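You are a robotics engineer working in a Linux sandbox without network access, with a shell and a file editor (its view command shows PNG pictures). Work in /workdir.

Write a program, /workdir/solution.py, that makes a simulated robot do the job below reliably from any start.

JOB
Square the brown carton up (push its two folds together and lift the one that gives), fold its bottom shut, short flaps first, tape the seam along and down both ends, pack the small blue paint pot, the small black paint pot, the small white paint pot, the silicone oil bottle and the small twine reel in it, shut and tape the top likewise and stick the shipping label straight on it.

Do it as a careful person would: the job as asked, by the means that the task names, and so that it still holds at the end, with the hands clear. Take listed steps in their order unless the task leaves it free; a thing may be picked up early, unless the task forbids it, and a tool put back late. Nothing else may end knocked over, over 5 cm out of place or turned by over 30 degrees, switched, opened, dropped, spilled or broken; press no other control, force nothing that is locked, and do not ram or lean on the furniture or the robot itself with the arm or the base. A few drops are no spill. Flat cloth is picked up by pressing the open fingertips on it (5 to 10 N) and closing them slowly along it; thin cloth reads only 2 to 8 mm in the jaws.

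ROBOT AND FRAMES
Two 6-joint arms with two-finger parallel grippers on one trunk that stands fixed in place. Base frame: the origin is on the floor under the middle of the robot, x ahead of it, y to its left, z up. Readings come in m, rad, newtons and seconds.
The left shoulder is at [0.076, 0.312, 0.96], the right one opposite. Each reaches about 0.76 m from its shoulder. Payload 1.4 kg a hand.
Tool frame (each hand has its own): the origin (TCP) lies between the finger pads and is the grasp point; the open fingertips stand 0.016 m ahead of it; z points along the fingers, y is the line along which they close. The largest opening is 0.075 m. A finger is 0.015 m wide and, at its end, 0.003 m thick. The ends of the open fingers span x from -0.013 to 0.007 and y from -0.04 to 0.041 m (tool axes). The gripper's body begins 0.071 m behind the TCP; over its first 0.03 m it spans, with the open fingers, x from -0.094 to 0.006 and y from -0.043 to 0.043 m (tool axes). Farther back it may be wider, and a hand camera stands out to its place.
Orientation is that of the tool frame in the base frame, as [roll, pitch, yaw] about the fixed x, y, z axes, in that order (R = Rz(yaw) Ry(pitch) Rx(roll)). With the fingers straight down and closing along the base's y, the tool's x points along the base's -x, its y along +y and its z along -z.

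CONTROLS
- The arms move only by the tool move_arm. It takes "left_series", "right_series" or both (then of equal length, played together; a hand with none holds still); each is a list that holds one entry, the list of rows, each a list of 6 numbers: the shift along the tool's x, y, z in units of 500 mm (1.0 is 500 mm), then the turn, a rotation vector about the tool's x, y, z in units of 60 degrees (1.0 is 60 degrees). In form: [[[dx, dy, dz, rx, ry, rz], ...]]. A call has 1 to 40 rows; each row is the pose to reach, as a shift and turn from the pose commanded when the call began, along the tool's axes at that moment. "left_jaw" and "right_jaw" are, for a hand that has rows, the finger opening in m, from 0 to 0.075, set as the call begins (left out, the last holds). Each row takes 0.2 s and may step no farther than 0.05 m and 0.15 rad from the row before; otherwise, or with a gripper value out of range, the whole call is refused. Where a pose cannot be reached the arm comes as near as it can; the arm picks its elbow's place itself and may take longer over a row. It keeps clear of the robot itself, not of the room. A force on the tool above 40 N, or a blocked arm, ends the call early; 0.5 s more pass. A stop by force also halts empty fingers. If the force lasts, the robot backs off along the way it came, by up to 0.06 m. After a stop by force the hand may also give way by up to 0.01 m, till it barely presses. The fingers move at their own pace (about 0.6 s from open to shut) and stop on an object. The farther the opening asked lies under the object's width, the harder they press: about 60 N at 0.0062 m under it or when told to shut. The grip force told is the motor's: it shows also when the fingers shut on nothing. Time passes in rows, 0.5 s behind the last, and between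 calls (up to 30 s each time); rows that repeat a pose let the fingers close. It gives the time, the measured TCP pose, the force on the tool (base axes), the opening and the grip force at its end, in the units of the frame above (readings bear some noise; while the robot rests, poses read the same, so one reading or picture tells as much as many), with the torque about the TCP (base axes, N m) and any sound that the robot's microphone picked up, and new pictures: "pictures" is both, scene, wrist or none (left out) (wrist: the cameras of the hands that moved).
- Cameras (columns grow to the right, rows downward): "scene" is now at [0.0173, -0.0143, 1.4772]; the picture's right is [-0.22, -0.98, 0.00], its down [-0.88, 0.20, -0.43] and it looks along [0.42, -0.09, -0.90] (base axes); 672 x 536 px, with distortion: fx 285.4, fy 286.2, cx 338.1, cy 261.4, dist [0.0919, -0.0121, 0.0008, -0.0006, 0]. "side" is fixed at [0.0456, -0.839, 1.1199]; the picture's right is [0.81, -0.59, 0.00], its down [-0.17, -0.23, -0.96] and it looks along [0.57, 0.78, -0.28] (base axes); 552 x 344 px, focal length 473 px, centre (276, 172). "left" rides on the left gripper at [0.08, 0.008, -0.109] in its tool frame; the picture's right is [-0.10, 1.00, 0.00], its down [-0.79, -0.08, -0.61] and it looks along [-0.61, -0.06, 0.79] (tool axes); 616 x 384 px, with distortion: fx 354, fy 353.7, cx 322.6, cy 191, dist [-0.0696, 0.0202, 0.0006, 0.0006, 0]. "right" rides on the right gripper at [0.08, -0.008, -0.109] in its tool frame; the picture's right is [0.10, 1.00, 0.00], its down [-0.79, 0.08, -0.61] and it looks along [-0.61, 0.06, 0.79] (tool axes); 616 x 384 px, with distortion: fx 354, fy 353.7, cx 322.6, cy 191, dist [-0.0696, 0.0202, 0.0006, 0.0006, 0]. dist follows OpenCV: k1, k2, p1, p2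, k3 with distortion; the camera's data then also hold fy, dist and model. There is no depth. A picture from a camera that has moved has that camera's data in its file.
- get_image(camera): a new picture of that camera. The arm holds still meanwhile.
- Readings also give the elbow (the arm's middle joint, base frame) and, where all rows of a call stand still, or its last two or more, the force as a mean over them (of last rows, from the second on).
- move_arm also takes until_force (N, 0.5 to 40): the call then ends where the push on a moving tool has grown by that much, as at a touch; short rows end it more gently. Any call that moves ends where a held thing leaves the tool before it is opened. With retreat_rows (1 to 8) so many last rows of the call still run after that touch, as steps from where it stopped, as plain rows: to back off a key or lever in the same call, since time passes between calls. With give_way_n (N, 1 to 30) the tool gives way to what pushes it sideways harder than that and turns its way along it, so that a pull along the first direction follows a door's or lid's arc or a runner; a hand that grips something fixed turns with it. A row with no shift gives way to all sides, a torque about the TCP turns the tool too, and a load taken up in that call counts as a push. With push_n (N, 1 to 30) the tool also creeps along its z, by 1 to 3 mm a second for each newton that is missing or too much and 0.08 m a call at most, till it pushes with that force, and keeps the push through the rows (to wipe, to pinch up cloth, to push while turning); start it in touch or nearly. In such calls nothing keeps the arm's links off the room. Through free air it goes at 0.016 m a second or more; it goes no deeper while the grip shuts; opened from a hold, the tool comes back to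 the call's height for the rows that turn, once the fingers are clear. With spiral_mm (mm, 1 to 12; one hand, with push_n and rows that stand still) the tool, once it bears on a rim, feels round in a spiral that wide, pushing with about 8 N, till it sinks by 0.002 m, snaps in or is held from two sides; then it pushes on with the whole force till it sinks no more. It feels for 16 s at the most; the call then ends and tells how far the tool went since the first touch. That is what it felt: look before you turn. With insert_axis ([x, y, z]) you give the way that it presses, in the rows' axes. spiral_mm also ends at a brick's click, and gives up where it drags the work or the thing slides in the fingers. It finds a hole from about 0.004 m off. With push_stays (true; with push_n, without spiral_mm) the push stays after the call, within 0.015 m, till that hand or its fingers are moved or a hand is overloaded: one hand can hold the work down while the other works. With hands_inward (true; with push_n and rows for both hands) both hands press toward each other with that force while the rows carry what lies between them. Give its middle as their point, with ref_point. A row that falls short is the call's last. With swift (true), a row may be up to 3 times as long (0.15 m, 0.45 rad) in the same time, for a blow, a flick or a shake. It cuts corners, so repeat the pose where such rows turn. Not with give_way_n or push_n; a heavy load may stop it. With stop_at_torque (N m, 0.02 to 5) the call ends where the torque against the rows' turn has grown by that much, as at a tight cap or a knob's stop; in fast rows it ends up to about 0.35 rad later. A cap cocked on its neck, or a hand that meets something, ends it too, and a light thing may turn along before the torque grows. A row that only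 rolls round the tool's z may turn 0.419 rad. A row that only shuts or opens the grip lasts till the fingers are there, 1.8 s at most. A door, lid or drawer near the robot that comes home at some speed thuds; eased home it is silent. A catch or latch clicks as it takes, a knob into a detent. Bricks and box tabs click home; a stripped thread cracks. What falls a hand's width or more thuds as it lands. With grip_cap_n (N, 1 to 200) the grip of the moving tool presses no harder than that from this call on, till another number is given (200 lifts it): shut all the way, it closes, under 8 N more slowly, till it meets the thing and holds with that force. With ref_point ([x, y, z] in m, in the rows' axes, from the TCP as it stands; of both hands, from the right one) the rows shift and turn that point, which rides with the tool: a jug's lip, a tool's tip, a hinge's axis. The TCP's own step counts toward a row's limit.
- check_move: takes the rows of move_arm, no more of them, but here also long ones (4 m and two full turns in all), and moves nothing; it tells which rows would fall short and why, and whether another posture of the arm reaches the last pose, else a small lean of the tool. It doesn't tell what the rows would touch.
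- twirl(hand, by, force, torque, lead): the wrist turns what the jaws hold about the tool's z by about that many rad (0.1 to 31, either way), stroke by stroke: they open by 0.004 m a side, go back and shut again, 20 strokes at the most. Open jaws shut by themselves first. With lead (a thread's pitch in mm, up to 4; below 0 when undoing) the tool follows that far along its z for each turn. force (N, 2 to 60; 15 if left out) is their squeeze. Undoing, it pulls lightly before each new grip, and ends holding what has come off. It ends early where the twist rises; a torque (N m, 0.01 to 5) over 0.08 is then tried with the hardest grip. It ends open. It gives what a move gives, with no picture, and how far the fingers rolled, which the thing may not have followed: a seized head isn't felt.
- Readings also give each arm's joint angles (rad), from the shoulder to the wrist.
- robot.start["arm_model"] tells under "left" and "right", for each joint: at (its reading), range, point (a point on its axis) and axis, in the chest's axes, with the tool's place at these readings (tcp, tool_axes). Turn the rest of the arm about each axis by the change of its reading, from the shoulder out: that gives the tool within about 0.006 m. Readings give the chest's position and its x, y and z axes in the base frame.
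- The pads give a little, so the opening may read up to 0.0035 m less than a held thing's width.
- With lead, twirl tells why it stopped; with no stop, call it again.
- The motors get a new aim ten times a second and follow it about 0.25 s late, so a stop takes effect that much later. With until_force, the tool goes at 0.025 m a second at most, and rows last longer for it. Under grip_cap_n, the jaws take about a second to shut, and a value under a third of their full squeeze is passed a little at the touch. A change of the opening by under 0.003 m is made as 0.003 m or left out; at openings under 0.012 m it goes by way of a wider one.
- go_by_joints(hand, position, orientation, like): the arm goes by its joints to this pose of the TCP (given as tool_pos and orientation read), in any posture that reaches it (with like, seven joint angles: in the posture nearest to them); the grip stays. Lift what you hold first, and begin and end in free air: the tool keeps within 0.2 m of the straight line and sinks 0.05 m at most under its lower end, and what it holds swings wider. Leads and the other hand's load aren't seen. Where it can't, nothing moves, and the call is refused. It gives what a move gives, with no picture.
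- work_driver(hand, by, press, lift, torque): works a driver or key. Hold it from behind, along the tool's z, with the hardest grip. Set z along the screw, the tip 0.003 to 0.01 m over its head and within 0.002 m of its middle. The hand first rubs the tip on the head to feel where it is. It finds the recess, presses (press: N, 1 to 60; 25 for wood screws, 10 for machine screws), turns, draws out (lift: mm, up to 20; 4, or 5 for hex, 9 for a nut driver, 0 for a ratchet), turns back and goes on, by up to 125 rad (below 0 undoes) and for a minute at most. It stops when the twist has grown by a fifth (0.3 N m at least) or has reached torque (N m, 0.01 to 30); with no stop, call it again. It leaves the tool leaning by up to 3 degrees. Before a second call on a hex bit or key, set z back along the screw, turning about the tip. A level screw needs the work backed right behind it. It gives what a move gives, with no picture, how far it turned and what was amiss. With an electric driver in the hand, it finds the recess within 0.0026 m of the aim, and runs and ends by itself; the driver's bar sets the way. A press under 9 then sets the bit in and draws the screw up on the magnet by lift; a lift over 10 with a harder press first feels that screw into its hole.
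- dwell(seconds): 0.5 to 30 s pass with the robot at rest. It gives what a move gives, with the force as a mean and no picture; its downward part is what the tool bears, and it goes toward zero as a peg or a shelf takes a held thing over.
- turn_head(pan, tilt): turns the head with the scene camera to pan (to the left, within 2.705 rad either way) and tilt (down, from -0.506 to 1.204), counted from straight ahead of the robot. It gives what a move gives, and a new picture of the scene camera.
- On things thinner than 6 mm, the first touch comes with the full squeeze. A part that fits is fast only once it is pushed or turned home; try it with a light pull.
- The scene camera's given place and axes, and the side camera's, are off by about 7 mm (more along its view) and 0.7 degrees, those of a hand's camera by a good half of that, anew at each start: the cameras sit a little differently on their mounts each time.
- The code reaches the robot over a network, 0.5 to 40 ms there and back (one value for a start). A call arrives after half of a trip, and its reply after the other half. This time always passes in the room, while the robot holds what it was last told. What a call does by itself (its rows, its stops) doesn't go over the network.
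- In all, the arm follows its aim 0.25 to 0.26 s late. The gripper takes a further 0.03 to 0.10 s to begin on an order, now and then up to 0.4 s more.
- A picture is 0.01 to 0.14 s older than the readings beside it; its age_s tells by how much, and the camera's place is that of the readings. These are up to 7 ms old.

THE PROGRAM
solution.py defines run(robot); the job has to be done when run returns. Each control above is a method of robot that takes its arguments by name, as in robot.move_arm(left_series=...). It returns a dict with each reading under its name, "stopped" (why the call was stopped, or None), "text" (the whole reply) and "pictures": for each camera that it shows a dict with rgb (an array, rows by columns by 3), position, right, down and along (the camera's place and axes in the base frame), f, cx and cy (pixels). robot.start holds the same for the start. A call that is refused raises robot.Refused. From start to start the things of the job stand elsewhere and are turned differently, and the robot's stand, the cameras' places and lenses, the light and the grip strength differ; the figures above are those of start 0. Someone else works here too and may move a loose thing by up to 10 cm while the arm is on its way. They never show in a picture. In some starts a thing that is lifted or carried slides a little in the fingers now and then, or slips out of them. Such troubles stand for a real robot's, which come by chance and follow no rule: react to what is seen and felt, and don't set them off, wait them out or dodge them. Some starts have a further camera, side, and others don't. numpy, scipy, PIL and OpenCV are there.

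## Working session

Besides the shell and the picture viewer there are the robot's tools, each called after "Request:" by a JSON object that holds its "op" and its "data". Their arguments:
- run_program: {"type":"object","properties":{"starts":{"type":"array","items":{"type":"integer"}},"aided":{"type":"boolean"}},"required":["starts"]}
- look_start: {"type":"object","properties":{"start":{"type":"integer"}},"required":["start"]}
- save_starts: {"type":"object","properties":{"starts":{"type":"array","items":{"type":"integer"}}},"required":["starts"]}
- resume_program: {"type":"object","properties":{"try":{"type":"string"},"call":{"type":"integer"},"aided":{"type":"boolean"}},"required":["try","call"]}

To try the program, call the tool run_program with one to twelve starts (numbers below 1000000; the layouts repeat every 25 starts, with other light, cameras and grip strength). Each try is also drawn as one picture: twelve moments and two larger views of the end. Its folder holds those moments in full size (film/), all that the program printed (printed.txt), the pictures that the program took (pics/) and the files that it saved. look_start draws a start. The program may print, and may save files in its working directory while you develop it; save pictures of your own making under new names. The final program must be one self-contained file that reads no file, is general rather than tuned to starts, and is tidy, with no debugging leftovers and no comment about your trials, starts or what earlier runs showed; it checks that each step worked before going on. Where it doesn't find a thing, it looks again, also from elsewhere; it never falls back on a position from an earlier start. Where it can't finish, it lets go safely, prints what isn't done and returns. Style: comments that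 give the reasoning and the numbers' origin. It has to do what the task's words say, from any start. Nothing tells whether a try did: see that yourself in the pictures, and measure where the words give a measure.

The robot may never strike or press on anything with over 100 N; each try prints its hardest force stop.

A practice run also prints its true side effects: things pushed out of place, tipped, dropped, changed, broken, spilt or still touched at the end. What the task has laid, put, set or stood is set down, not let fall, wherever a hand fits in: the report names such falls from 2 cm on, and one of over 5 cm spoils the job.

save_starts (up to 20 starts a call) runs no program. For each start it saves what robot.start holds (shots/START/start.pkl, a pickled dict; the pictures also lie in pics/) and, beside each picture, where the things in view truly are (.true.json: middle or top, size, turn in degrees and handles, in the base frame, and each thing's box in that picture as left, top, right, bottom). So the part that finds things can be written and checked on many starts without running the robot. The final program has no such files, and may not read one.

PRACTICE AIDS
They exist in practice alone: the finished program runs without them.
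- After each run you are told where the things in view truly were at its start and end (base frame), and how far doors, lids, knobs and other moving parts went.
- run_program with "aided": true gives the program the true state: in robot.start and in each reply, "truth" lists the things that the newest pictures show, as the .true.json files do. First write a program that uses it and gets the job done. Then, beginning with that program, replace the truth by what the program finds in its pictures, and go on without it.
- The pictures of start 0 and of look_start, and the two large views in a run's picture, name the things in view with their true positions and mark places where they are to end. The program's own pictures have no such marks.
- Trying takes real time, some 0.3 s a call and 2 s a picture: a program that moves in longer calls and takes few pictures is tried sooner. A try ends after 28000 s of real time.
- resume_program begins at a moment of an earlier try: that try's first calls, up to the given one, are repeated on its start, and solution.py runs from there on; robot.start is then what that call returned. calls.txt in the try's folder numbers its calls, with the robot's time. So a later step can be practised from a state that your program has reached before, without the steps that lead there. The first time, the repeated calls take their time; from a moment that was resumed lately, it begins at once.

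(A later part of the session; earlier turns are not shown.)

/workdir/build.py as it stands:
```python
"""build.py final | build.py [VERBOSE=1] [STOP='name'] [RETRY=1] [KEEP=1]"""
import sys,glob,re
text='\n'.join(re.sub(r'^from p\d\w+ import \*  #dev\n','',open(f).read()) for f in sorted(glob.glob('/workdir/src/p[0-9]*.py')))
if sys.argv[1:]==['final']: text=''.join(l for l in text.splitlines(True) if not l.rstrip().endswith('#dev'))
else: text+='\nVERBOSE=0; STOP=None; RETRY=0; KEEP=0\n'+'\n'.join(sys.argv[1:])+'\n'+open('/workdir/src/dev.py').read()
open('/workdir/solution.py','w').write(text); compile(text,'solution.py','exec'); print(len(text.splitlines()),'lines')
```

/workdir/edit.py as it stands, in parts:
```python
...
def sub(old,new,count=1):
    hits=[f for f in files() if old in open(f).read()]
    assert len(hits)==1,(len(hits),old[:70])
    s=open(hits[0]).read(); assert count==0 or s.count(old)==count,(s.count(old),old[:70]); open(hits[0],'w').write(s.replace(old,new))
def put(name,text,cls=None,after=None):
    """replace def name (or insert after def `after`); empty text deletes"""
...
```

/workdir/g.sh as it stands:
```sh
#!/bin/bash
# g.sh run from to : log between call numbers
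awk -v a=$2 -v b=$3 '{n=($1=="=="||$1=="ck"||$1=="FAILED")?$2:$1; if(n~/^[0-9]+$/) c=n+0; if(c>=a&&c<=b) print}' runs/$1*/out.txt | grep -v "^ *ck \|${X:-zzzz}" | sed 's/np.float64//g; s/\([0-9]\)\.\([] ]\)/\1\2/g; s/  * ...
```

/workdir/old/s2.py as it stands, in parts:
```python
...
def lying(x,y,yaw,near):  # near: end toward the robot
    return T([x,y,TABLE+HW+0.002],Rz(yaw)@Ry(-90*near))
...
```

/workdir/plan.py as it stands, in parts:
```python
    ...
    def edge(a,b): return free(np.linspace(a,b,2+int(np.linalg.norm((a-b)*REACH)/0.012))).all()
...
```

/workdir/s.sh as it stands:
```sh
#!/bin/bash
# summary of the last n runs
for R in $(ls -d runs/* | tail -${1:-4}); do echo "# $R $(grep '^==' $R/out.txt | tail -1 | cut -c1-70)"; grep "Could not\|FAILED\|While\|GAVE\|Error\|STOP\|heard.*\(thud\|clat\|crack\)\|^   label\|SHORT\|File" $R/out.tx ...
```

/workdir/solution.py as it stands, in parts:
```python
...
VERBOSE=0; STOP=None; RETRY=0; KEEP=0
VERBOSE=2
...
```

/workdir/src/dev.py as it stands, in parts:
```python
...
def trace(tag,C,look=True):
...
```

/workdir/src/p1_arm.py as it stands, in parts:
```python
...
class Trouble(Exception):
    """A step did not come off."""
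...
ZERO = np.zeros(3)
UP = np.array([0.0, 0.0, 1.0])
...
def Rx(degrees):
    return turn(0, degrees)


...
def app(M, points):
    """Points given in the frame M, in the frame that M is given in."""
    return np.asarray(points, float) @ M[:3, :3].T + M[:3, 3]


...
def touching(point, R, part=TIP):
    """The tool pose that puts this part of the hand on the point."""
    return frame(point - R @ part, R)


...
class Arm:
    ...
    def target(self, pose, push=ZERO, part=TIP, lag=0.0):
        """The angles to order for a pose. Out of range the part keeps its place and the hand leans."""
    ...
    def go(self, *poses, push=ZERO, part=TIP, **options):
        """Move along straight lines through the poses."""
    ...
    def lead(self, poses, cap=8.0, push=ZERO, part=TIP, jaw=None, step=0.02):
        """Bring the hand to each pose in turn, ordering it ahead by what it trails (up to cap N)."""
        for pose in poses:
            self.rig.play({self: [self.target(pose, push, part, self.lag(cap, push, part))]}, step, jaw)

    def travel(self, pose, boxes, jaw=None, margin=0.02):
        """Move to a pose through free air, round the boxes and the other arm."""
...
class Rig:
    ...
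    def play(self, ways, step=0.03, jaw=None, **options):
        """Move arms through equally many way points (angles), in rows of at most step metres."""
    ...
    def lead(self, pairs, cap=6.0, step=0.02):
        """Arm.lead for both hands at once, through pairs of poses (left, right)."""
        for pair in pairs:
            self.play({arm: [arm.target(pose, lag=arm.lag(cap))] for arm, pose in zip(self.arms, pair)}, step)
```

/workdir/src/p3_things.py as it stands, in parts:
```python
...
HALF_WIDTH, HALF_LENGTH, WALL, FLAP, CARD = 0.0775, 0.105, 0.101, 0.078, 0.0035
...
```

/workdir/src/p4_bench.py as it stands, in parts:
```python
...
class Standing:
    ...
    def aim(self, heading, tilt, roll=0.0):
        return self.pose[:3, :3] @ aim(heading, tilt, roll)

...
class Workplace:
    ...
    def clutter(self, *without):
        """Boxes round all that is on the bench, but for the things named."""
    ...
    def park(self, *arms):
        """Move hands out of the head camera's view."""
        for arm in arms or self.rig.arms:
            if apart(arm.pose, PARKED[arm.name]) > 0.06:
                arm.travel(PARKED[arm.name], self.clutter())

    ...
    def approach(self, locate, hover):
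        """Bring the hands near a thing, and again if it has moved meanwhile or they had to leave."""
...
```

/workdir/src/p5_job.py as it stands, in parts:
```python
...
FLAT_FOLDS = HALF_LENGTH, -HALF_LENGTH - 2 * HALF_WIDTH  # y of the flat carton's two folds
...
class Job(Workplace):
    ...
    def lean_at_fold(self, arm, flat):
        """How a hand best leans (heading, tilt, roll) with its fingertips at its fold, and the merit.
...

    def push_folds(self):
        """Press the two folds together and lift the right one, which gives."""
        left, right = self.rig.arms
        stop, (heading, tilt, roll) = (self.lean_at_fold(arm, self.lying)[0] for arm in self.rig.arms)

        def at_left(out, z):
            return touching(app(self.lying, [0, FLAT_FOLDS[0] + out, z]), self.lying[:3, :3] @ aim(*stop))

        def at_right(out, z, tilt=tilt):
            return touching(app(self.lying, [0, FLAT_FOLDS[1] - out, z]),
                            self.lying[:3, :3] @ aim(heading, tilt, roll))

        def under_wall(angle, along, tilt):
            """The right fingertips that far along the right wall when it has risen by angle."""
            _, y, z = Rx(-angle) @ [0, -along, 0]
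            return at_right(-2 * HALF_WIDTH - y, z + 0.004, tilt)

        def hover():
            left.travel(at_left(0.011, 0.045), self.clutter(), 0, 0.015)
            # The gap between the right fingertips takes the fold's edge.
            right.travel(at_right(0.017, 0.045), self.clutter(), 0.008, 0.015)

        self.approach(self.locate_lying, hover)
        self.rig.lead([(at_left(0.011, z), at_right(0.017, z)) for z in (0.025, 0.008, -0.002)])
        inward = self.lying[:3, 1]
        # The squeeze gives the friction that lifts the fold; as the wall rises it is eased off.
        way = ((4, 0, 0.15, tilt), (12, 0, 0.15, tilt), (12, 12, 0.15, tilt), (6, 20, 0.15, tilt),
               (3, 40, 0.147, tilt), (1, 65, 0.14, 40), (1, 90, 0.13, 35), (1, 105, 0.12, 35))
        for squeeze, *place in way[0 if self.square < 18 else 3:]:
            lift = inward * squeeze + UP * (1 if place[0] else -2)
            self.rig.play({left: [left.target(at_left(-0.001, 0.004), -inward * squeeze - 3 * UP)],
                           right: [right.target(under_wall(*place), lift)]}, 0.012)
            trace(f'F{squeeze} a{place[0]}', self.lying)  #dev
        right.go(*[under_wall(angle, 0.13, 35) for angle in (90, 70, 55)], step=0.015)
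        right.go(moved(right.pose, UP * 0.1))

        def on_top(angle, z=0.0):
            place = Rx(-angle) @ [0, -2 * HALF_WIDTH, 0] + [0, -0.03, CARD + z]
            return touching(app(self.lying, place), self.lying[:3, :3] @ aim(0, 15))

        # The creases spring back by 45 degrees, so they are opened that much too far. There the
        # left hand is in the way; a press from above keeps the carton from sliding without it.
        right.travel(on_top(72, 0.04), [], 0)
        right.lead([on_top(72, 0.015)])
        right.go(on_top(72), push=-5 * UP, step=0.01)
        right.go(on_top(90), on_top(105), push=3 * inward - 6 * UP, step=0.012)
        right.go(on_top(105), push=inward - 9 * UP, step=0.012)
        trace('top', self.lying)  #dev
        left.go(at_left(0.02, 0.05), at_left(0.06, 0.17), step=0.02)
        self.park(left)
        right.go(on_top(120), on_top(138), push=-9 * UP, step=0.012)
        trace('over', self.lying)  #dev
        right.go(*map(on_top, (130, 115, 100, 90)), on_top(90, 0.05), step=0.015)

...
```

```bash
cd /workdir && cat edit.py | head -40; cat > /tmp/e.py <<'EOF'
from edit import *
put('push_folds', '''
    def push_folds(self):
        """Press the two folds together and lift the right one, which gives."""
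        left, right = self.rig.arms
        (stop, merit), ((heading, tilt, roll), _) = (self.lean_at_fold(arm, self.lying) for arm in self.rig.arms)
        if VERBOSE: print('   leans', stop, round(merit, 2), np.round(left.chosen, 3), heading, tilt, roll, np.round(right.chosen, 3))  #dev
        if merit < -0.45:
            raise Trouble('the left hand has no room at its fold')

        def at_left(out, z):
            return touching(app(self.lying, [0, FLAT_FOLDS[0] + out, z]), self.lying[:3, :3] @ aim(*stop))

        def at_wall(angle, along, z=0.004, tilt=tilt, shift=ZERO):
            """The right fingertips that far along the right wall when it has risen by angle."""
            place = Rx(-angle) @ [0, -along, 0] + [0, -HALF_LENGTH, z] + shift
            return touching(app(self.lying, place), self.lying[:3, :3] @ aim(heading, tilt, roll))

        def astride(angle, z=0.0):
            """The open fingers over the fold: one tip on the right wall, the other z above the top one."""
            tilt = np.interp(angle, [90, 135], [35, 15])
            half = aim(heading, tilt, 90)[:, 1] * 0.0375
            half *= np.sign(half[2])
            return at_wall(angle, 2 * HALF_WIDTH - 2 * half[2] / np.sin(np.radians(angle)), CARD + z, tilt, half * [0, 1, 1])

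        def hover():
            left.travel(at_left(0.011, 0.045), self.clutter(), 0, 0.015)
            # The gap between the right fingertips takes the fold's edge.
            right.travel(at_wall(0, 0.172, 0.045), self.clutter(), 0.008, 0.015)

        self.approach(self.locate_lying, hover)
        self.rig.lead([(at_left(0.011, z), at_wall(0, 0.172, z)) for z in (0.025, 0.008, -0.002)])
        inward = self.lying[:3, 1]
        # The squeeze gives the friction that lifts the fold; as the wall rises it is eased off.
        for squeeze, angle in ((4, 0), (12, 0), (12, 12), (6, 20), (2, 40))[0 if self.square < 18 else 3:]:
            lift = inward * squeeze + UP * (1 if angle else -2)
            self.rig.play({left: [left.target(at_left(-0.001, 0.004), -inward * squeeze - 3 * UP)],
                           right: [right.target(at_wall(angle, 0.15 - angle / 13000), lift)]}, 0.012)
            trace(f'F{squeeze} a{angle}', self.lying)  #dev
        right.lead([at_wall(angle, 0.137, tilt=tilt) for angle, tilt in ((55, 40), (70, 38), (85, 35))], 5, step=0.012)
        trace('85', self.lying)  #dev
        # The creases spring back by 45 degrees, so they are opened that much too far. From 105 on
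        # the left hand is in the way; a press from above keeps the carton from sliding without it.
        right.lead([astride(85, 0.016), astride(94, 0.008), astride(103, 0.003)], 5, jaw=0.075, step=0.012)
        trace('103', self.lying)  #dev
        right.go(astride(105), push=inward - 9 * UP, step=0.012)
        trace('top', self.lying)  #dev
        left.go(at_left(0.02, 0.05), at_left(0.06, 0.17), step=0.02)
        self.park(left)
        right.go(astride(120), astride(138), push=-8 * UP, step=0.012)
        trace('over', self.lying)  #dev
        right.go(*[astride(angle, 0.01) for angle in (130, 115, 100, 85)], astride(85, 0.08), step=0.015)
        trace('off', self.lying)  #dev
''', 'Job')
EOF
PYTHONPATH=. python /tmp/e.py && python build.py VERBOSE=2 "STOP='fold the bottom flaps'"
```

```text
"""helpers for editing the sources"""
import re,glob
def files(): return sorted(glob.glob('/workdir/src/*.py'))
def sub(old,new,count=1):
    hits=[f for f in files() if old in open(f).read()]
    assert len(hits)==1,(len(hits),old[:70])
    s=open(hits[0]).read(); assert count==0 or s.count(old)==count,(s.count(old),old[:70]); open(hits[0],'w').write(s.replace(old,new))
def put(name,text,cls=None,after=None):
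    """replace def name (or insert after def `after`); empty text deletes"""
    hits=[]; text=text.lstrip("\n")
    for f in files():
        if f.endswith('dev.py'): continue
        s=open(f).read(); a=s.find(f'class {cls}') if cls else 0
        if a<0: continue
        ind='    ' if (text.startswith(' ') or cls or not text) else ''
        m=re.compile(rf'^(?:{ind}@\w+\n)?{ind}def {after or name}\(',re.M).search(s,a)
        if m:
            e=re.compile(rf'\n\n+(?= {{0,{len(ind)}}}[^ \n])|\n*\Z').search(s,m.end()); hits.append((f,s,m.start(),e))
    assert len(hits)==1,(name,len(hits))
    f,s,a,e=hits[0]; text=text.strip('\n'); gap='\n\n' if text.startswith(' ') else '\n\n\n'
    if after: s=s[:e.start()]+gap+text+s[e.start():]
    elif text: s=s[:a]+text+s[e.start():]
    else: s=s[:a]+s[e.end():]
    open(f,'w').write(s)
2461 lines
```

Request:
{"op": "resume_program", "data": {"try": "100_start29", "call": 56, "aided": true}}

```text
start 29: the program ran to its end; ended at 220 s after 68 calls; force stops 0; side effects: none; picture: runs/104_start29/film.png
truly, at the start (base frame, m): brown carton middle [0.463, -0.193, 0.742], turned -63.0 degrees; small blue paint pot middle [0.445, 0.183, 0.776], turned -81.0 degrees; brown carton inside top [0.423, -0.214, 0.821], turned -63.0 degrees; small black paint pot middle [0.468, 0.108, 0.776], turned -73.0 degrees; small white paint pot middle [0.492, 0.034, 0.776], turned -65.0 degrees; silicone oil bottle middle [0.379, 0.127, 0.783], turned -73.0 degrees; small twine reel middle [0.405, 0.041, 0.772], turned 107.0 degrees; shipping label middle [0.613, 0.08, 0.815], turned -84.0 degrees; brown carton left bottom flap middle [0.373, -0.209, 0.748], turned to 0.0 degrees (shut 90.0, open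 0.0); brown carton front bottom flap middle [0.383, -0.235, 0.742], turned to 0.0 degrees (shut 90.0, open 0.0); brown carton left wall middle [0.45, -0.169, 0.748], turned to 2.0 degrees (shut 90.0, open 0.0); brown carton left top flap middle [0.526, -0.129, 0.748], turned to 0.0 degrees (shut 90.0, open 0.0); brown carton back bottom flap middle [0.454, -0.372, 0.751], turned to 0.0 degrees (shut 90.0, open 0.0); brown carton front top flap middle [0.543, -0.152, 0.742], turned to 0.0 degrees (shut 90.0, open 0.0); brown carton back wall middle [0.534, -0.331, 0.751], turned to 178.0 degrees (shut 90.0, open 0.0); brown carton right bottom flap middle [0.47, -0.395, 0.744], turned to -0.0 degrees (shut 90.0, open 0.0)
truly, at the end (base frame, m): brown carton middle [0.453, -0.2, 0.869], turned -84.0 degrees; small blue paint pot middle [0.445, 0.183, 0.776], turned -81.0 degrees; brown carton inside top [0.532, -0.192, 0.914], turned -84.0 degrees; small black paint pot middle [0.468, 0.108, 0.776], turned -73.0 degrees; small white paint pot middle [0.492, 0.034, 0.776], turned -65.0 degrees; silicone oil bottle middle [0.379, 0.127, 0.783], turned -73.0 degrees; small twine reel middle [0.405, 0.041, 0.772], turned 107.0 degrees; shipping label middle [0.613, 0.08, 0.815], turned -84.0 degrees; red tape gun middle [0.341, -0.718, 0.769], turned 1.0 degrees
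truly, parts that move: brown carton left bottom flap turns from 90 (shut) to 0 (open) degrees: 0 at the start, 0 to 9.2 on the way, 0.9 at the end; brown carton front bottom flap turns from 90 (shut) to 0 (open) degrees: 0 at the start, 0 to 1 on the way, 1 at the end; brown carton left wall turns from 90 (shut) to 0 (open) degrees: 2 at the start, 2 to 135 on the way, 86.5 at the end; brown carton left top flap turns from 90 (shut) to 0 (open) degrees: 0 at the start, -0.1 to 0 on the way, -0.1 at the end; brown carton back bottom flap turns from 90 (shut) to 0 (open) degrees: 0 at the start, -22.7 to 0 on the way, -6.3 at the end; brown carton front top flap turns from 90 (shut) to 0 (open) degrees: 0 at the start, 0 to 0.9 on the way, 0.9 at the end; brown carton back wall turns from 90 (shut) to 0 (open) degrees: 178 at the start, 45 to 178 on the way, 93.5 at the end; brown carton right bottom flap turns from 90 (shut) to 0 (open) degrees: -0 at the start, -0 to 2.6 on the way, 1.4 at the end
```

```bash
cd /workdir && W=230 ./g.sh 104 66 210 | head -60
```

```text
 67 C [0.498 -0.224] 5 [2] 1.00 0.94 0.7 e 
 leans (-75, 30, 90) -0.04 [0.119 0.018] 44 45 90 [0.292 0.049]
 68 C [0.498 -0.224] 5 [2] 1.00 0.94 0.7 e 
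 71 C [0.498 -0.224] 5 [2] 1.00 0.87 0.7 e lw=2
 76 F4 a0 l [-6 107 -0] o0 F[-2 5 2] r [1 -274 5] o8 F[2 -9 3] lw=2
 78 F12 a0 l [-7 112 -3] o0 F[-4 15 4] r [2 -275 2] o7 F[0 -14 1] lw=2
 80 F12 a12 l [-7 111 -3] o0 F[-3 15 3] r [4 -270 38] o8 F[2 -15 1] lw=15
 82 F6 a20 l [-6 108 -1] o0 F[-1 5 3] r [5 -262 58] o8 F[3 -10 1] lw=22
 84 F2 a40 l [-6 106 0] o0 F[-1 3 2] r [7 -234 103] o8 F[-0 -4 2] lw=42 c[0.512 -0.207 0.742] t0
 88 85 l [-6 106 0] o0 F[-2 4 1] r [9 -126 156] o8 F[0 -5 10] lb=9 lw=88
 92 103 l [-6 106 0] o0 F[-3 6 4] r [3 -72 139] o75 F[3 -7 0] lb=2 rb=2 lw=129 c[0.536 -0.254 0.75] t4
 94 top l [-6 106 0] o0 F[-1 4 1] r [-1 -70 129] o74 F[-1 -2 6] lb=2 rb=2 lw=135 c[0.535 -0.262 0.753] t6
 98 over r [0 2 107] o74 F[-3 -4 10] rb=2 c[0.539 -0.195 0.742] t0
 100 off r [-2 -92 205] o75 F[0 0 -0] rb=2 lw=90
 102 UNSURE carton [0.499 -0.213] 8 [80] 0.26 0.60 5.8 e [-40 -19] -1 
 102 C [0.526 -0.209] 8 [89] 0.97 0.84 0.9 e [-13 -15] -1 
== 102 t191 (68s) stand it up
 tilt 54 [0.209 0.061]
 103 C [0.527 -0.209] 8 [89] 0.97 0.84 0.9 e [-12 -15] -1 
 105 C [0.523 -0.21] 8 [90] 0.98 0.65 1.3 e [-16 -16] -1 rb=2 lw=90
 112 tip 18 r [101 3 226] o3 F[-1 -1 -1] bb=-14 rb=2 lw=89 c[0.544 -0.19 0.774] t16
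 114 tip 36 r [35 3 263] o3 F[0 -0 -1] bb=-17 rb=2 lw=89 c[0.436 -0.203 0.799] t29
 116 tip 45 r [-21 1 281] o3 F[1 0 1] bb=-22 rb=2 lw=87 c[0.34 -0.211 0.814] t38
 119 up r [170 0 219] o20 F[-3 -0 0] bb=-4 rb=2 lw=87 c[0.414 -0.204 0.865] t77
 122 out r [169 2 282] o60 F[-2 -1 -1] bb=-6 rb=1 lw=86 c[0.453 -0.2 0.869] t90
 124 UNSURE carton [0.465 -0.214] 5 [92 0 -1 -0 -1] 0.35 0.60 6.1 e 
 124 C [0.521 -0.213] 4 [87 1 2 -5 1] 0.96 0.89 1.1 e 
== 124 t220 (99s) fold the bottom flaps
```

```bash
cd /workdir && cat > /tmp/e.py <<'EOF'
from edit import *
sub('''        # The creases spring back by 45 degrees, so they are opened that much too far. From 105 on
        # the left hand is in the way; a press from above keeps the carton from sliding without it.
        right.lead([astride(85, 0.016), astride(94, 0.008), astride(103, 0.003)], 5, jaw=0.075, step=0.012)
        trace('103', self.lying)  #dev
        right.go(astride(105), push=inward - 9 * UP, step=0.012)
''','''        # The creases spring back by 45 degrees, so they are opened that much too far. There the
        # left hand is in the way; a press from above keeps the carton from sliding without it.
        right.lead([astride(82, 0.016), astride(86, 0.012), astride(90, 0.003)], 5, jaw=0.075, step=0.012)
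        trace('90', self.lying)  #dev
        right.go(astride(92), push=inward - 9 * UP, step=0.012)
''')
sub("right.go(astride(120), astride(138), push=-8 * UP, step=0.012)","right.go(*map(astride, (105, 120, 138)), push=inward - 8 * UP, step=0.012)")
EOF
PYTHONPATH=. python /tmp/e.py && python build.py VERBOSE=1 RETRY=1
```

```text
2461 lines
```

Request:
{"op": "run_program", "data": {"starts": [26,30,32,27], "aided": true}}

```text
start 26: the program ran to its end; ended at 1239 s after 705 calls; force stops 0; side effects: none; picture: runs/105_start26/film.png
truly, at the start (base frame, m): brown carton middle [0.472, -0.127, 0.742], turned -75.0 degrees; small blue paint pot middle [0.417, 0.078, 0.776], turned 94.0 degrees; brown carton inside top [0.429, -0.139, 0.821], turned -75.0 degrees; small black paint pot middle [0.401, 0.154, 0.776], turned 102.0 degrees; small white paint pot middle [0.385, 0.231, 0.776], turned 110.0 degrees; silicone oil bottle middle [0.488, 0.127, 0.783], turned 102.0 degrees; small twine reel middle [0.47, 0.215, 0.772], turned -78.0 degrees; shipping label middle [0.646, 0.106, 0.815], turned -100.0 degrees; brown carton left bottom flap middle [0.382, -0.123, 0.748], turned to 0.0 degrees (shut 90.0, open 0.0); brown carton front bottom flap middle [0.385, -0.151, 0.742], turned to 0.0 degrees (shut 90.0, open 0.0); brown carton left wall middle [0.465, -0.101, 0.748], turned to 2.0 degrees (shut 90.0, open 0.0); brown carton back bottom flap middle [0.425, -0.3, 0.751], turned to 0.0 degrees (shut 90.0, open 0.0); brown carton left top flap middle [0.549, -0.078, 0.748], turned to 0.0 degrees (shut 90.0, open 0.0); brown carton front top flap middle [0.559, -0.104, 0.742], turned to 0.0 degrees (shut 90.0, open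 0.0); brown carton right bottom flap middle [0.436, -0.326, 0.744], turned to -0.0 degrees (shut 90.0, open 0.0); brown carton back wall middle [0.512, -0.277, 0.751], turned to 178.0 degrees (shut 90.0, open 0.0)
truly, at the end (base frame, m): brown carton middle [0.364, -0.218, 0.792], turned 89.0 degrees; small blue paint pot middle [0.49, -0.292, 0.777], turned 61.0 degrees; brown carton inside top [0.443, -0.22, 0.748], turned 89.0 degrees; small black paint pot middle [0.407, -0.291, 0.777], turned 44.0 degrees; small white paint pot middle [0.483, -0.225, 0.775], turned 18.0 degrees; silicone oil bottle middle [0.47, 0.086, 0.762], turned 70.0 degrees; small twine reel middle [0.47, 0.215, 0.772], turned -78.0 degrees; shipping label middle [0.646, 0.106, 0.815], turned -100.0 degrees; red tape gun middle [0.385, -0.707, 0.769], turned 11.0 degrees
truly, parts that move: brown carton left bottom flap turns from 90 (shut) to 0 (open) degrees: 0 at the start, -0.1 to 170.1 on the way, 90 at the end; brown carton front bottom flap turns from 90 (shut) to 0 (open) degrees: 0 at the start, -4.7 to 90.5 on the way, 90.3 at the end; brown carton left wall turns from 90 (shut) to 0 (open) degrees: 2 at the start, 2 to 128 on the way, 87.5 at the end; brown carton back bottom flap turns from 90 (shut) to 0 (open) degrees: 0 at the start, -11.1 to 90.5 on the way, 90.3 at the end; brown carton left top flap turns from 90 (shut) to 0 (open) degrees: 0 at the start, 0 to 0.8 on the way, 0.4 at the end; brown carton front top flap turns from 90 (shut) to 0 (open) degrees: 0 at the start, -0.8 to 3.1 on the way, 1 at the end; brown carton right bottom flap turns from 90 (shut) to 0 (open) degrees: -0 at the start, -0 to 172 on the way, 95.2 at the end; brown carton back wall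 turns from 90 (shut) to 0 (open) degrees: 178 at the start, 45 to 178 on the way, 92.5 at the end

start 30: the program ran to its end; ended at 1065 s after 603 calls; force stops 0; side effects: none; picture: runs/105_start30/film.png
truly, at the start (base frame, m): brown carton middle [0.443, -0.266, 0.742], turned -87.0 degrees; small blue paint pot middle [0.355, 0.064, 0.776], turned 73.0 degrees; brown carton inside top [0.398, -0.268, 0.821], turned -87.0 degrees; small black paint pot middle [0.368, 0.141, 0.776], turned 81.0 degrees; small white paint pot middle [0.381, 0.218, 0.776], turned 89.0 degrees; silicone oil bottle middle [0.44, 0.084, 0.783], turned 81.0 degrees; small twine reel middle [0.454, 0.173, 0.772], turned -99.0 degrees; shipping label middle [0.616, 0.057, 0.815], turned -97.0 degrees; brown carton left bottom flap middle [0.355, -0.243, 0.748], turned to 0.0 degrees (shut 90.0, open 0.0); brown carton front bottom flap middle [0.353, -0.271, 0.742], turned to 0.0 degrees (shut 90.0, open 0.0); brown carton left wall middle [0.441, -0.238, 0.748], turned to 2.0 degrees (shut 90.0, open 0.0); brown carton left top flap middle [0.527, -0.233, 0.748], turned to 0.0 degrees (shut 90.0, open 0.0); brown carton front top flap middle [0.533, -0.261, 0.742], turned to 0.0 degrees (shut 90.0, open 0.0); brown carton back bottom flap middle [0.362, -0.426, 0.751], turned to 0.0 degrees (shut 90.0, open 0.0); brown carton back wall middle [0.452, -0.421, 0.751], turned to 178.0 degrees (shut 90.0, open 0.0); brown carton right bottom flap middle [0.367, -0.453, 0.744], turned to -0.0 degrees (shut 90.0, open 0.0)
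truly, at the end (base frame, m): brown carton middle [0.521, -0.219, 0.869], turned 100.0 degrees; small blue paint pot middle [0.355, 0.064, 0.776], turned 73.0 degrees; brown carton inside top [0.443, -0.232, 0.914], turned 100.0 degrees; small black paint pot middle [0.368, 0.141, 0.776], turned 81.0 degrees; small white paint pot middle [0.381, 0.218, 0.776], turned 89.0 degrees; silicone oil bottle middle [0.44, 0.084, 0.783], turned 81.0 degrees; small twine reel middle [0.454, 0.173, 0.772], turned -99.0 degrees; shipping label middle [0.616, 0.057, 0.815], turned -97.0 degrees; red tape gun middle [0.323, -0.726, 0.769], turned 1.0 degrees
truly, parts that move: brown carton left bottom flap turns from 90 (shut) to 0 (open) degrees: 0 at the start, 0 to 171.8 on the way, 97.1 at the end; brown carton front bottom flap turns from 90 (shut) to 0 (open) degrees: 0 at the start, -4 to 90.5 on the way, 90.2 at the end; brown carton left wall turns from 90 (shut) to 0 (open) degrees: 2 at the start, 2 to 129.2 on the way, 87.5 at the end; brown carton left top flap turns from 90 (shut) to 0 (open) degrees: 0 at the start, 0 to 1.3 on the way, 0.7 at the end; brown carton front top flap turns from 90 (shut) to 0 (open) degrees: 0 at the start, -0.1 to 1.9 on the way, 0.9 at the end; brown carton back bottom flap turns from 90 (shut) to 0 (open) degrees: 0 at the start, -12.1 to 90.5 on the way, 90.3 at the end; brown carton back wall turns from 90 (shut) to 0 (open) degrees: 178 at the start, 45 to 178 on the way, 92.5 at the end; brown carton right bottom flap turns from 90 (shut) to 0 (open) degrees: -0 at the start, -0.2 to 172 on the way, 98.4 at the end

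start 32: the program ran to its end; ended at 1740 s after 1078 calls; force stops 1, the hardest at 40 N; side effects: none; picture: runs/105_start32/film.png
truly, at the start (base frame, m): brown carton middle [0.468, -0.215, 0.742], turned -77.0 degrees; small blue paint pot middle [0.349, 0.062, 0.776], turned 68.0 degrees; brown carton inside top [0.425, -0.226, 0.821], turned -77.0 degrees; small black paint pot middle [0.367, 0.138, 0.776], turned 76.0 degrees; small white paint pot middle [0.386, 0.214, 0.776], turned 84.0 degrees; silicone oil bottle middle [0.434, 0.075, 0.783], turned 76.0 degrees; small twine reel middle [0.456, 0.163, 0.772], turned -104.0 degrees; shipping label middle [0.608, 0.004, 0.815], turned -94.0 degrees; brown carton left bottom flap middle [0.378, -0.208, 0.748], turned to 0.0 degrees (shut 90.0, open 0.0); brown carton front bottom flap middle [0.381, -0.236, 0.742], turned to 0.0 degrees (shut 90.0, open 0.0); brown carton left wall middle [0.462, -0.189, 0.748], turned to 2.0 degrees (shut 90.0, open 0.0); brown carton back bottom flap middle [0.416, -0.387, 0.751], turned to 0.0 degrees (shut 90.0, open 0.0); brown carton left top flap middle [0.546, -0.169, 0.748], turned to 0.0 degrees (shut 90.0, open 0.0); brown carton front top flap middle [0.556, -0.195, 0.742], turned to 0.0 degrees (shut 90.0, open 0.0); brown carton right bottom flap middle [0.426, -0.413, 0.744], turned to -0.0 degrees (shut 90.0, open 0.0); brown carton back wall middle [0.504, -0.366, 0.751], turned to 178.0 degrees (shut 90.0, open 0.0)
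truly, at the end (base frame, m): brown carton middle [0.531, -0.227, 0.792], turned -93.0 degrees; small blue paint pot middle [0.422, -0.145, 0.777], turned -129.0 degrees; brown carton inside top [0.452, -0.223, 0.748], turned -93.0 degrees; small black paint pot middle [0.51, -0.146, 0.777], turned -180.0 degrees; small white paint pot middle [0.413, -0.216, 0.775], turned -174.0 degrees; silicone oil bottle middle [0.459, -0.176, 0.784], turned 180.0 degrees; small twine reel middle [0.495, -0.212, 0.772], turned 98.0 degrees; shipping label middle [0.434, -0.235, 0.845], turned 177.0 degrees
truly, parts that move: brown carton left bottom flap turns from 90 (shut) to 0 (open) degrees: 0 at the start, 0 to 170.2 on the way, 89.7 at the end; brown carton front bottom flap turns from 90 (shut) to 0 (open) degrees: 0 at the start, -6.7 to 90.4 on the way, 90 at the end; brown carton left wall turns from 90 (shut) to 0 (open) degrees: 2 at the start, 2 to 135 on the way, 87.5 at the end; brown carton back bottom flap turns from 90 (shut) to 0 (open) degrees: 0 at the start, -23.4 to 90.5 on the way, 90 at the end; brown carton left top flap turns from 90 (shut) to 0 (open) degrees: 0 at the start, -0.2 to 103.8 on the way, 90 at the end; brown carton front top flap turns from 90 (shut) to 0 (open) degrees: 0 at the start, -0.9 to 90.5 on the way, 90.2 at the end; brown carton right bottom flap turns from 90 (shut) to 0 (open) degrees: -0 at the start, -1.2 to 172 on the way, 94.3 at the end; brown carton back wall turns from 90 (shut) to 0 (open) degrees: 178 at the start, 45 to 178 on the way, 92.5 at the end

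start 27: the program ran to its end; ended at 1435 s after 858 calls; force stops 0; side effects: pk goods was pushed out of place; picture: runs/105_start27/film.png
truly, at the start (base frame, m): brown carton middle [0.496, -0.286, 0.742], turned -90.0 degrees; small blue paint pot middle [0.5, 0.083, 0.776], turned -101.0 degrees; brown carton inside top [0.452, -0.286, 0.821], turned -90.0 degrees; small black paint pot middle [0.496, 0.005, 0.776], turned -93.0 degrees; small white paint pot middle [0.492, -0.073, 0.776], turned -85.0 degrees; silicone oil bottle middle [0.418, 0.054, 0.783], turned -93.0 degrees; small twine reel middle [0.414, -0.036, 0.772], turned 87.0 degrees; shipping label middle [0.636, -0.068, 0.815], turned -88.0 degrees; brown carton left bottom flap middle [0.41, -0.258, 0.748], turned to 0.0 degrees (shut 90.0, open 0.0); brown carton front bottom flap middle [0.406, -0.286, 0.742], turned to 0.0 degrees (shut 90.0, open 0.0); brown carton left wall middle [0.496, -0.259, 0.748], turned to 2.0 degrees (shut 90.0, open 0.0); brown carton back bottom flap middle [0.405, -0.441, 0.751], turned to 0.0 degrees (shut 90.0, open 0.0); brown carton right bottom flap middle [0.409, -0.468, 0.744], turned to -0.0 degrees (shut 90.0, open 0.0); brown carton left top flap middle [0.582, -0.259, 0.748], turned to 0.0 degrees (shut 90.0, open 0.0); brown carton back wall middle [0.495, -0.441, 0.751], turned to 178.0 degrees (shut 90.0, open 0.0); brown carton front top flap middle [0.586, -0.287, 0.742], turned to 0.0 degrees (shut 90.0, open 0.0)
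truly, at the end (base frame, m): brown carton middle [0.565, -0.257, 0.869], turned 92.0 degrees; small blue paint pot middle [0.502, 0.16, 0.776], turned -105.0 degrees; brown carton inside top [0.485, -0.259, 0.914], turned 92.0 degrees; small black paint pot middle [0.492, 0.083, 0.776], turned -97.0 degrees; small white paint pot middle [0.483, 0.005, 0.776], turned -89.0 degrees; silicone oil bottle middle [0.418, 0.137, 0.783], turned -97.0 degrees; small twine reel middle [0.408, 0.047, 0.772], turned 84.0 degrees; shipping label middle [0.636, -0.068, 0.815], turned -88.0 degrees
truly, parts that move: brown carton left bottom flap turns from 90 (shut) to 0 (open) degrees: 0 at the start, -2.9 to 172 on the way, 96 at the end; brown carton front bottom flap turns from 90 (shut) to 0 (open) degrees: 0 at the start, -3.9 to 90.5 on the way, 89.8 at the end; brown carton left wall turns from 90 (shut) to 0 (open) degrees: 2 at the start, 2 to 135 on the way, 92.3 at the end; brown carton back bottom flap turns from 90 (shut) to 0 (open) degrees: 0 at the start, -23.9 to 90.4 on the way, 90.4 at the end; brown carton right bottom flap turns from 90 (shut) to 0 (open) degrees: -0 at the start, -0 to 169.3 on the way, 94.9 at the end; brown carton left top flap turns from 90 (shut) to 0 (open) degrees: 0 at the start, 0 to 1.3 on the way, 1.1 at the end; brown carton back wall turns from 90 (shut) to 0 (open) degrees: 178 at the start, 45 to 178 on the way, 87.7 at the end; brown carton front top flap turns from 90 (shut) to 0 (open) degrees: 0 at the start, -0.3 to 1.7 on the way, 0.2 at the end
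```

```bash
cd /workdir; N=30 ./s.sh 4
```

```text
# runs/105_start26 == 550 t938 (959s) pack the oil bottle
Could not pack the oil bottle: the fingers missed the oil bottle.
FAILED 585 ['<lambda>:2276', 'pack:2050', 'take_item:1998']
Could not pack the oil bottle: the fingers missed the oil bottle.
FAILED 628 ['<lambda>:2276', 'pack:2050', 'take_item:1998']
Could not pack the oil bottle: the fingers missed the oil bottle.
FAILED 665 ['<lambda>:2276', 'pack:2050', 'take_item:1998']
Could not pack the oil bottle: the fingers missed the oil bottle.
FAILED 696 ['<lambda>:2276', 'pack:2050', 'take_item:1998']
GAVE UP
# runs/105_start27 == 616 t1016 (1056s) tape the second half of the bottom seam
Could not square the carton up: the carton is not to be seen.
FAILED 107 ['square_up:1661', 'locate_lying:1228', 'track:1209', 'find:1198']
(1 -4 -119 -59) (1 -4 -85 -55) (1 -1 -50 -53) Could not tape the first half of the bottom seam: the roller does not meet the wall.
FAILED 369 ['tape_half:1932', 'climb:1494']
Could not tape the first half of the bottom seam: the tape does not run down the end.
FAILED 470 ['tape_half:1947', 'check_tape:1954']
    SHORT 552 left hand out of reach, approached as far as the arm can row 1 (row 1: the arm would meet the other arm; short by 0.007 m and 0.0 rad)
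    SHORT 553 left hand out of reach, approached as far as the arm can row 1 (row 1: the arm would meet the other arm; short by 0.012 m and 0.017 rad)
    SHORT 554 left hand out of reach, approached as far as the arm can row 1 (row 1: the arm would meet the other arm; short by 0.018 m and 0.035 rad)
    SHORT 555 left hand out of reach, approached as far as the arm can row 2 (row 2: the arm would meet the other arm; short by 0.01 m and 0.0 rad)
    SHORT 556 left hand out of reach, approached as far as the arm can row 1 (row 1: the arm would meet the other arm; short by 0.015 m and 0.0 rad)
    SHORT 557 left hand out of reach, approached as far as the arm can row 1 (row 1: the arm would meet the other arm; short by 0.015 m and 0.0 rad)
    SHORT 558 left hand out of reach, approached as far as the arm can row 1 (row 1: the arm would meet the other arm; short by 0.013 m and 0.0 rad)
    STOP 561 ['right'] stopped in row 16 (right hand): the arm was blocked (hand on something outside); the comma
    DEV 561 right 72mm 105deg [-0.18  0.75 -1.52  1.17  0.06  1.61] 16 STOP
Could not turn the carton round for the rest of the bottom seam: a move was stopped in row 16 (right hand): the arm was blocked (hand on something outside); the commanded
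FAILED 561 ['turn_round:2211', 'place_carton:2424', 'place_carton:2208', 'park:1180', 'travel:450', 'go:437', 'play:508']
    SHORT 635 right hand out of reach, approached as far as the arm can row 8 (row 8: the arm can't take that pose from this posture; short by 0.01 m and 0.0 rad)
(1 0 -119 -41) (1 -14 -84 -47r) (1 -14 -46 -49) Could not tape the second half of the bottom seam: the roller does not meet the wall.
FAILED 646 ['tape_half:1932', 'climb:1494']
(1 -1 -118 -45) (1 -9 -82 -44r) (1 -11 -47 -47r) Could not tape the second half of the bottom seam: the roller does not meet the wall.
FAILED 704 ['tape_half:1932', 'climb:1494']
(1 1 -123 -41) (1 -15 -81 -47r) (1 -13 -41 -48) Could not tape the second half of the bottom seam: the roller does not meet the wall.
FAILED 762 ['tape_half:1932', 'climb:1494']
Could not tape the second half of the bottom seam: the tape does not cover the seam.
FAILED 856 ['tape_half:1947', 'check_tape:1962']
GAVE UP
# runs/105_start30 == 467 t759 (780s) turn the carton over
Could not turn the carton over: the carton has not come upright.
FAILED 484 ['turn_over:2263']
Could not turn the carton over: the carton has not come upright.
FAILED 523 ['turn_over:2263']
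Could not turn the carton over: the carton has not come upright.
FAILED 562 ['turn_over:2263']
Could not turn the carton over: the carton has not come upright.
FAILED 601 ['turn_over:2263']
GAVE UP
# runs/105_start32 == 1078 t1740 (1819s) DONE
    STOP 373 ['right'] stopped in row 1 (right hand): the force on the tool passed its limit at 40 N (the reading
Could not tape the second half of the bottom seam: a move was stopped in row 1 (right hand): the force on the tool passed its limit at 40 N (the readings are from after t
FAILED 373 ['tape_half:1925', 'take_gun:1364', 'lead:442', 'play:508']
Could not tape the first half of the top seam: the tape does not run down the end.
FAILED 840 ['tape_half:1947', 'check_tape:1954']
   label [-9. -5.] 0.3
```

View /workdir/runs/105_start32/film.png

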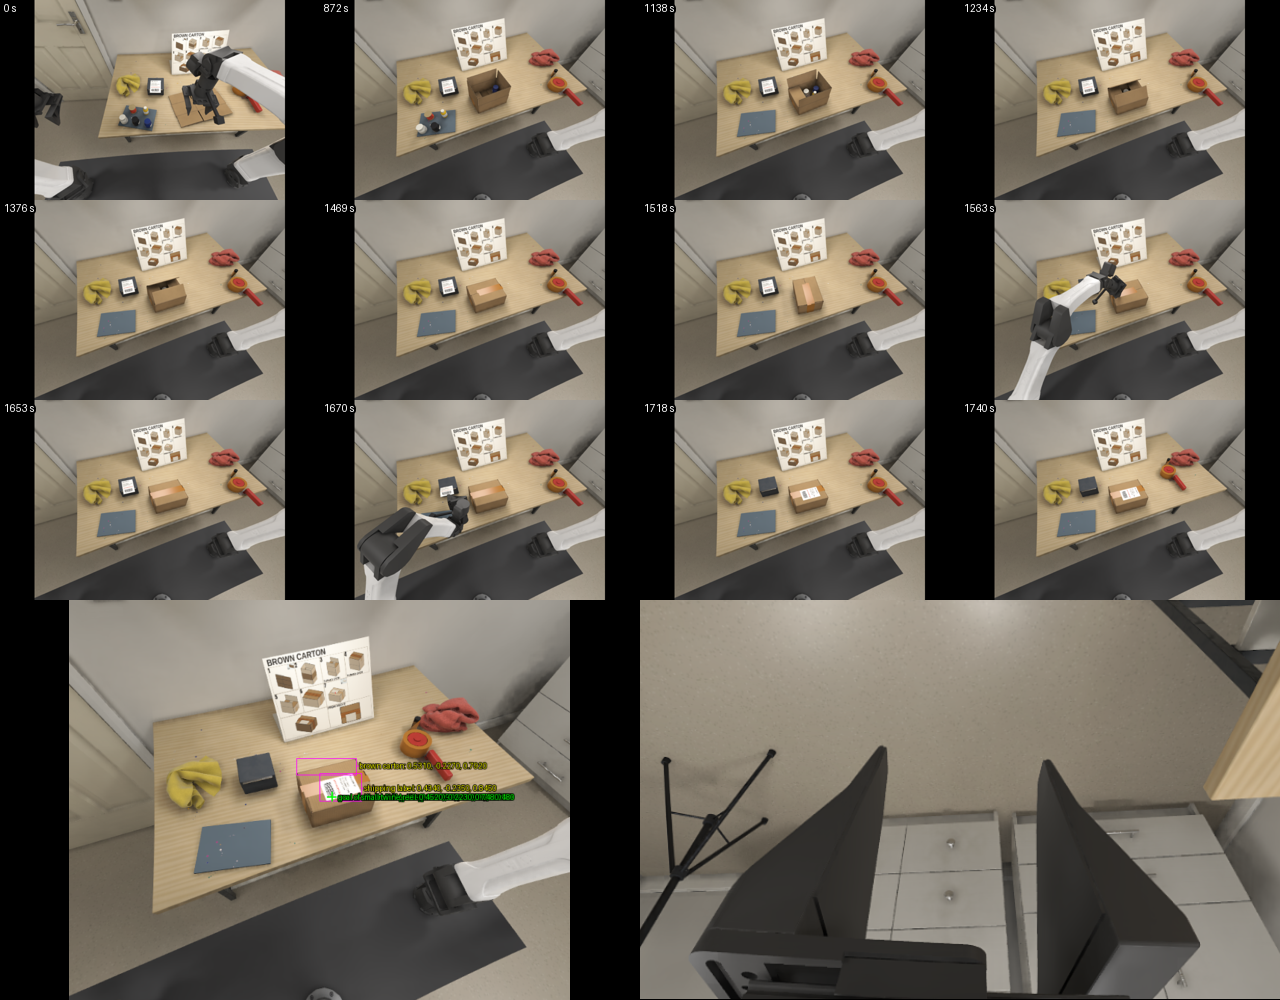

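```bash
cd /workdir && X="see \|C \[" W=200 ./g.sh 105_start32 355 380; echo; W=200 ./g.sh 105_start32 362 373;  W=250 ./g.sh 105_start32 800 842
```

```text
== 358 t594 (614s) tape the second half of the bottom seam
 366 held l [2 64 190] o44 F[1 0 11]
 STOP 373 ['right'] stopped in row 1 (right hand): the force on the tool passed its limit at 40 N (the reading
Could not tape the second half of the bottom seam: a move was stopped in row 1 (right hand): the force on the tool passed its limit at 40 N (the readings are from after the stop); the commanded pose i
FAILED 373 ['tape_half:1925', 'take_gun:1364', 'lead:442', 'play:508']
 flaps [90 90 88 90] bb=90 fb=90 lb=95 rb=98 lw=88

 362 C [0.464 -0.225] -3 [88 88 90 87 90] 0.98 0.76 0.6 e [5 2] bb=90 fb=90 lb=95 rb=98 lw=88
 366 held l [2 64 190] o44 F[1 0 11]
 367 C [0.464 -0.225] -3 [88 90 90 90 90] 0.99 0.76 0.7 e [5 1] bb=90 fb=90 lb=95 rb=98
 368 see tape gun [0.267 -0.768] -1 0.98 0.87 1.1 e 
 370 see tape gun [0.261 -0.769] 0 0.92 0.87 0.3 e [6 -1 0] 1 
 STOP 373 ['right'] stopped in row 1 (right hand): the force on the tool passed its limit at 40 N (the reading
Could not tape the second half of the bottom seam: a move was stopped in row 1 (right hand): the force on the tool passed its limit at 40 N (the readings are from after the stop); the commanded pose i
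FAILED 373 ['tape_half:1925', 'take_gun:1364', 'lead:442', 'play:508']
 837 C [0.463 -0.22] -6 [93 90 88 89 90] 0.93 0.90 0.5 e 
 end 180 [-0.02 -0.107 0.004] [0.024 -0.107 0.06] [0.002 -0.107 0.032]
Could not tape the first half of the top seam: the tape does not run down the end.
FAILED 840 ['tape_half:1947', 'check_tape:1954']
```

```bash
cd /workdir && W=900 X="see tape\|C \[" ./g.sh 105_start32 770 905 | cut -c1-700; sed -n '371,374p' runs/105_start32/calls.txt | cut -c1-420
```

```text
 770 C [0.45 -0.222] 1 [92 39 95 38 90] 1.00 0.92 0.5 e 
 771 C [0.45 -0.222] 1 [92 38 95 38 90] 0.99 0.92 0.5 e 
 773 C [0.45 -0.222] 1 [92 38 95 38 90] 0.98 0.80 0.5 e [3 2] fb=90 rb=95 bt=41 ft=37 lt=88 rt=95
 781 held l [5 61 113] o44 F[3 -1 7]
 782 C [0.463 -0.221] -6 [93 90 90 90 90] 0.99 0.71 0.7 e [3 2] fb=90 rb=95 bt=41 ft=90 lt=90 rt=95
 droop [0 0 0] [(0.13), (0.15), (0.18), (0.21), (0.25), (0.3), (0.34), (0.32), (0.26), (0.19), (0.14), (0.11), (0.08)]
 796 held [-0 1 3] [0 2.1 0.6] 0.72 roller moved [4 -3 -0] ('e', array([9., 2., -5]), array([7., -0., -4]))
(1 -1 -126 -57) (1 0 -127 -58r) (1 0 -127 -58) (1 -2 -127 -50) (1 3 -128 -38) (1 2 -127 -27) (1 2 -127 -18) (1 1 -127 -12) (1 1 -127 -7) (0 0 -123 -6) (0 3 -125 13) (0 0 -124 22) (0 1 -106 28) (0 0 -103 26) (-1 -1 -101 15) (-1 2 -99 17) 815 corner l [-15 60 113] o44 F[3 -0 7] r [26 -131 302] o22 F[-0 -0 3]
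(-1 4 -95 18) (-1 4 -81 18) (-1 0 -65 18) (-1 0 -49 18) (-1 1 -38 19) heard 823 snap
(-1 1 -26 19) (-1 0 -13 19) (-1 -1 0 20) (-1 0 13 20) (-1 0 25 20) (-1 -1 40 20) 828 laid r [24 58 307] o22 F[-0 -2 4]
 heard 1 1
 837 C [0.463 -0.22] -6 [93 90 88 89 90] 0.93 0.90 0.5 e 
 end 180 [-0.02 -0.107 0.004] [0.024 -0.107 0.06] [0.002 -0.107 0.032]
Could not tape the first half of the top seam: the tape does not run down the end.
FAILED 840 ['tape_half:1947', 'check_tape:1954']
 843 C [0.462 -0.22] -6 [93 90 87 89 90] 0.94 0.90 0.5 e 
 flaps [54 87 90 90] bb=90 fb=90 lb=90 bt=41 ft=53 lt=89 lw=88
 848 C [0.463 -0.22] -6 [92 55 87 89 90] 0.98 0.93 0.5 e 
 849 C [0.462 -0.22] -6 [93 56 86 89 90] 0.98 0.93 0.5 e 
 852 C [0.462 -0.22] -6 [93 56 87 89 90] 0.98 0.92 0.5 e [3 2] lb=90 rb=94 bt=41 ft=53 lt=89 rt=95 lw=88
 855 wrung l [6 119 57] o0 F[2 3 -2] r [17 -112 80] o0 F[-1 -4 -0]
 859 C [0.468 -0.219] 0 [92 55 86 88 90] 0.99 0.92 0.5 e 
 860 C [0.468 -0.219] 0 [92 55 86 88 90] 0.99 0.93 0.5 e 
 862 C [0.468 -0.219] 0 [93 55 86 88 90] 0.98 0.81 0.5 e [3 2] fb=90 rb=94 bt=41 ft=53 lt=89 rt=95
 870 held l [10 62 113] o44 F[0 1 7]
 871 C [0.467 -0.219] 1 [92 90 90 90 90] 1.00 0.77 0.6 e [3 2] bb=90 rb=94 bt=89 ft=90 lt=90 rt=95
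 droop [0 0 0] [(0.13), (0.16), (0.19), (0.23), (0.28), (0.32), (0.35), (0.32), (0.25), (0.17), (0.13), (0.1), (0.08)]
 885 held [-2 1 4] [0.1 3.4 0.3] 0.78 roller moved [6 -2 -1] ('e', array([7., 2., -3]), array([7., 1., -3]))
(1 -1 -125 -58r) (1 1 -127 -57) (1 1 -127 -57) (1 0 -127 -50) heard 893 snap, rip
(1 0 -127 -40r) (1 1 -127 -29r) (1 0 -127 -18r) (1 1 -126 -13) (1 2 -126 -7) (0 0 -123 -6) (0 4 -124 14) (0 1 -124 24) (0 3 -105 28) (0 0 -99 28) (-1 -1 -97 16r) (-1 2 -97 18) 904 corner l [12 63 113] o44 F[2 -1 7] r [27 -128 304] o22 F[0 -0 5]
(-1 1 -92 18r) (-1 0 -79 19) (-1 -1 -68 19r) (-1 -1 -54 19r) (-1 -1 -40 19) (-1 1 -27 19r) (-1 1 -14 20r) (-1 1 -1 20r) (-1 0 12 20) (-1 1 27 20r) (-1 2 41 21r) 917 laid r [28 58 309] o22 F[0 -1 4]
 heard 918 snap
 heard 13 2
371 610.0 s move_arm
372 611.0 s move_arm
373 612.0 s move_arm
374 612.7 s move_arm
```

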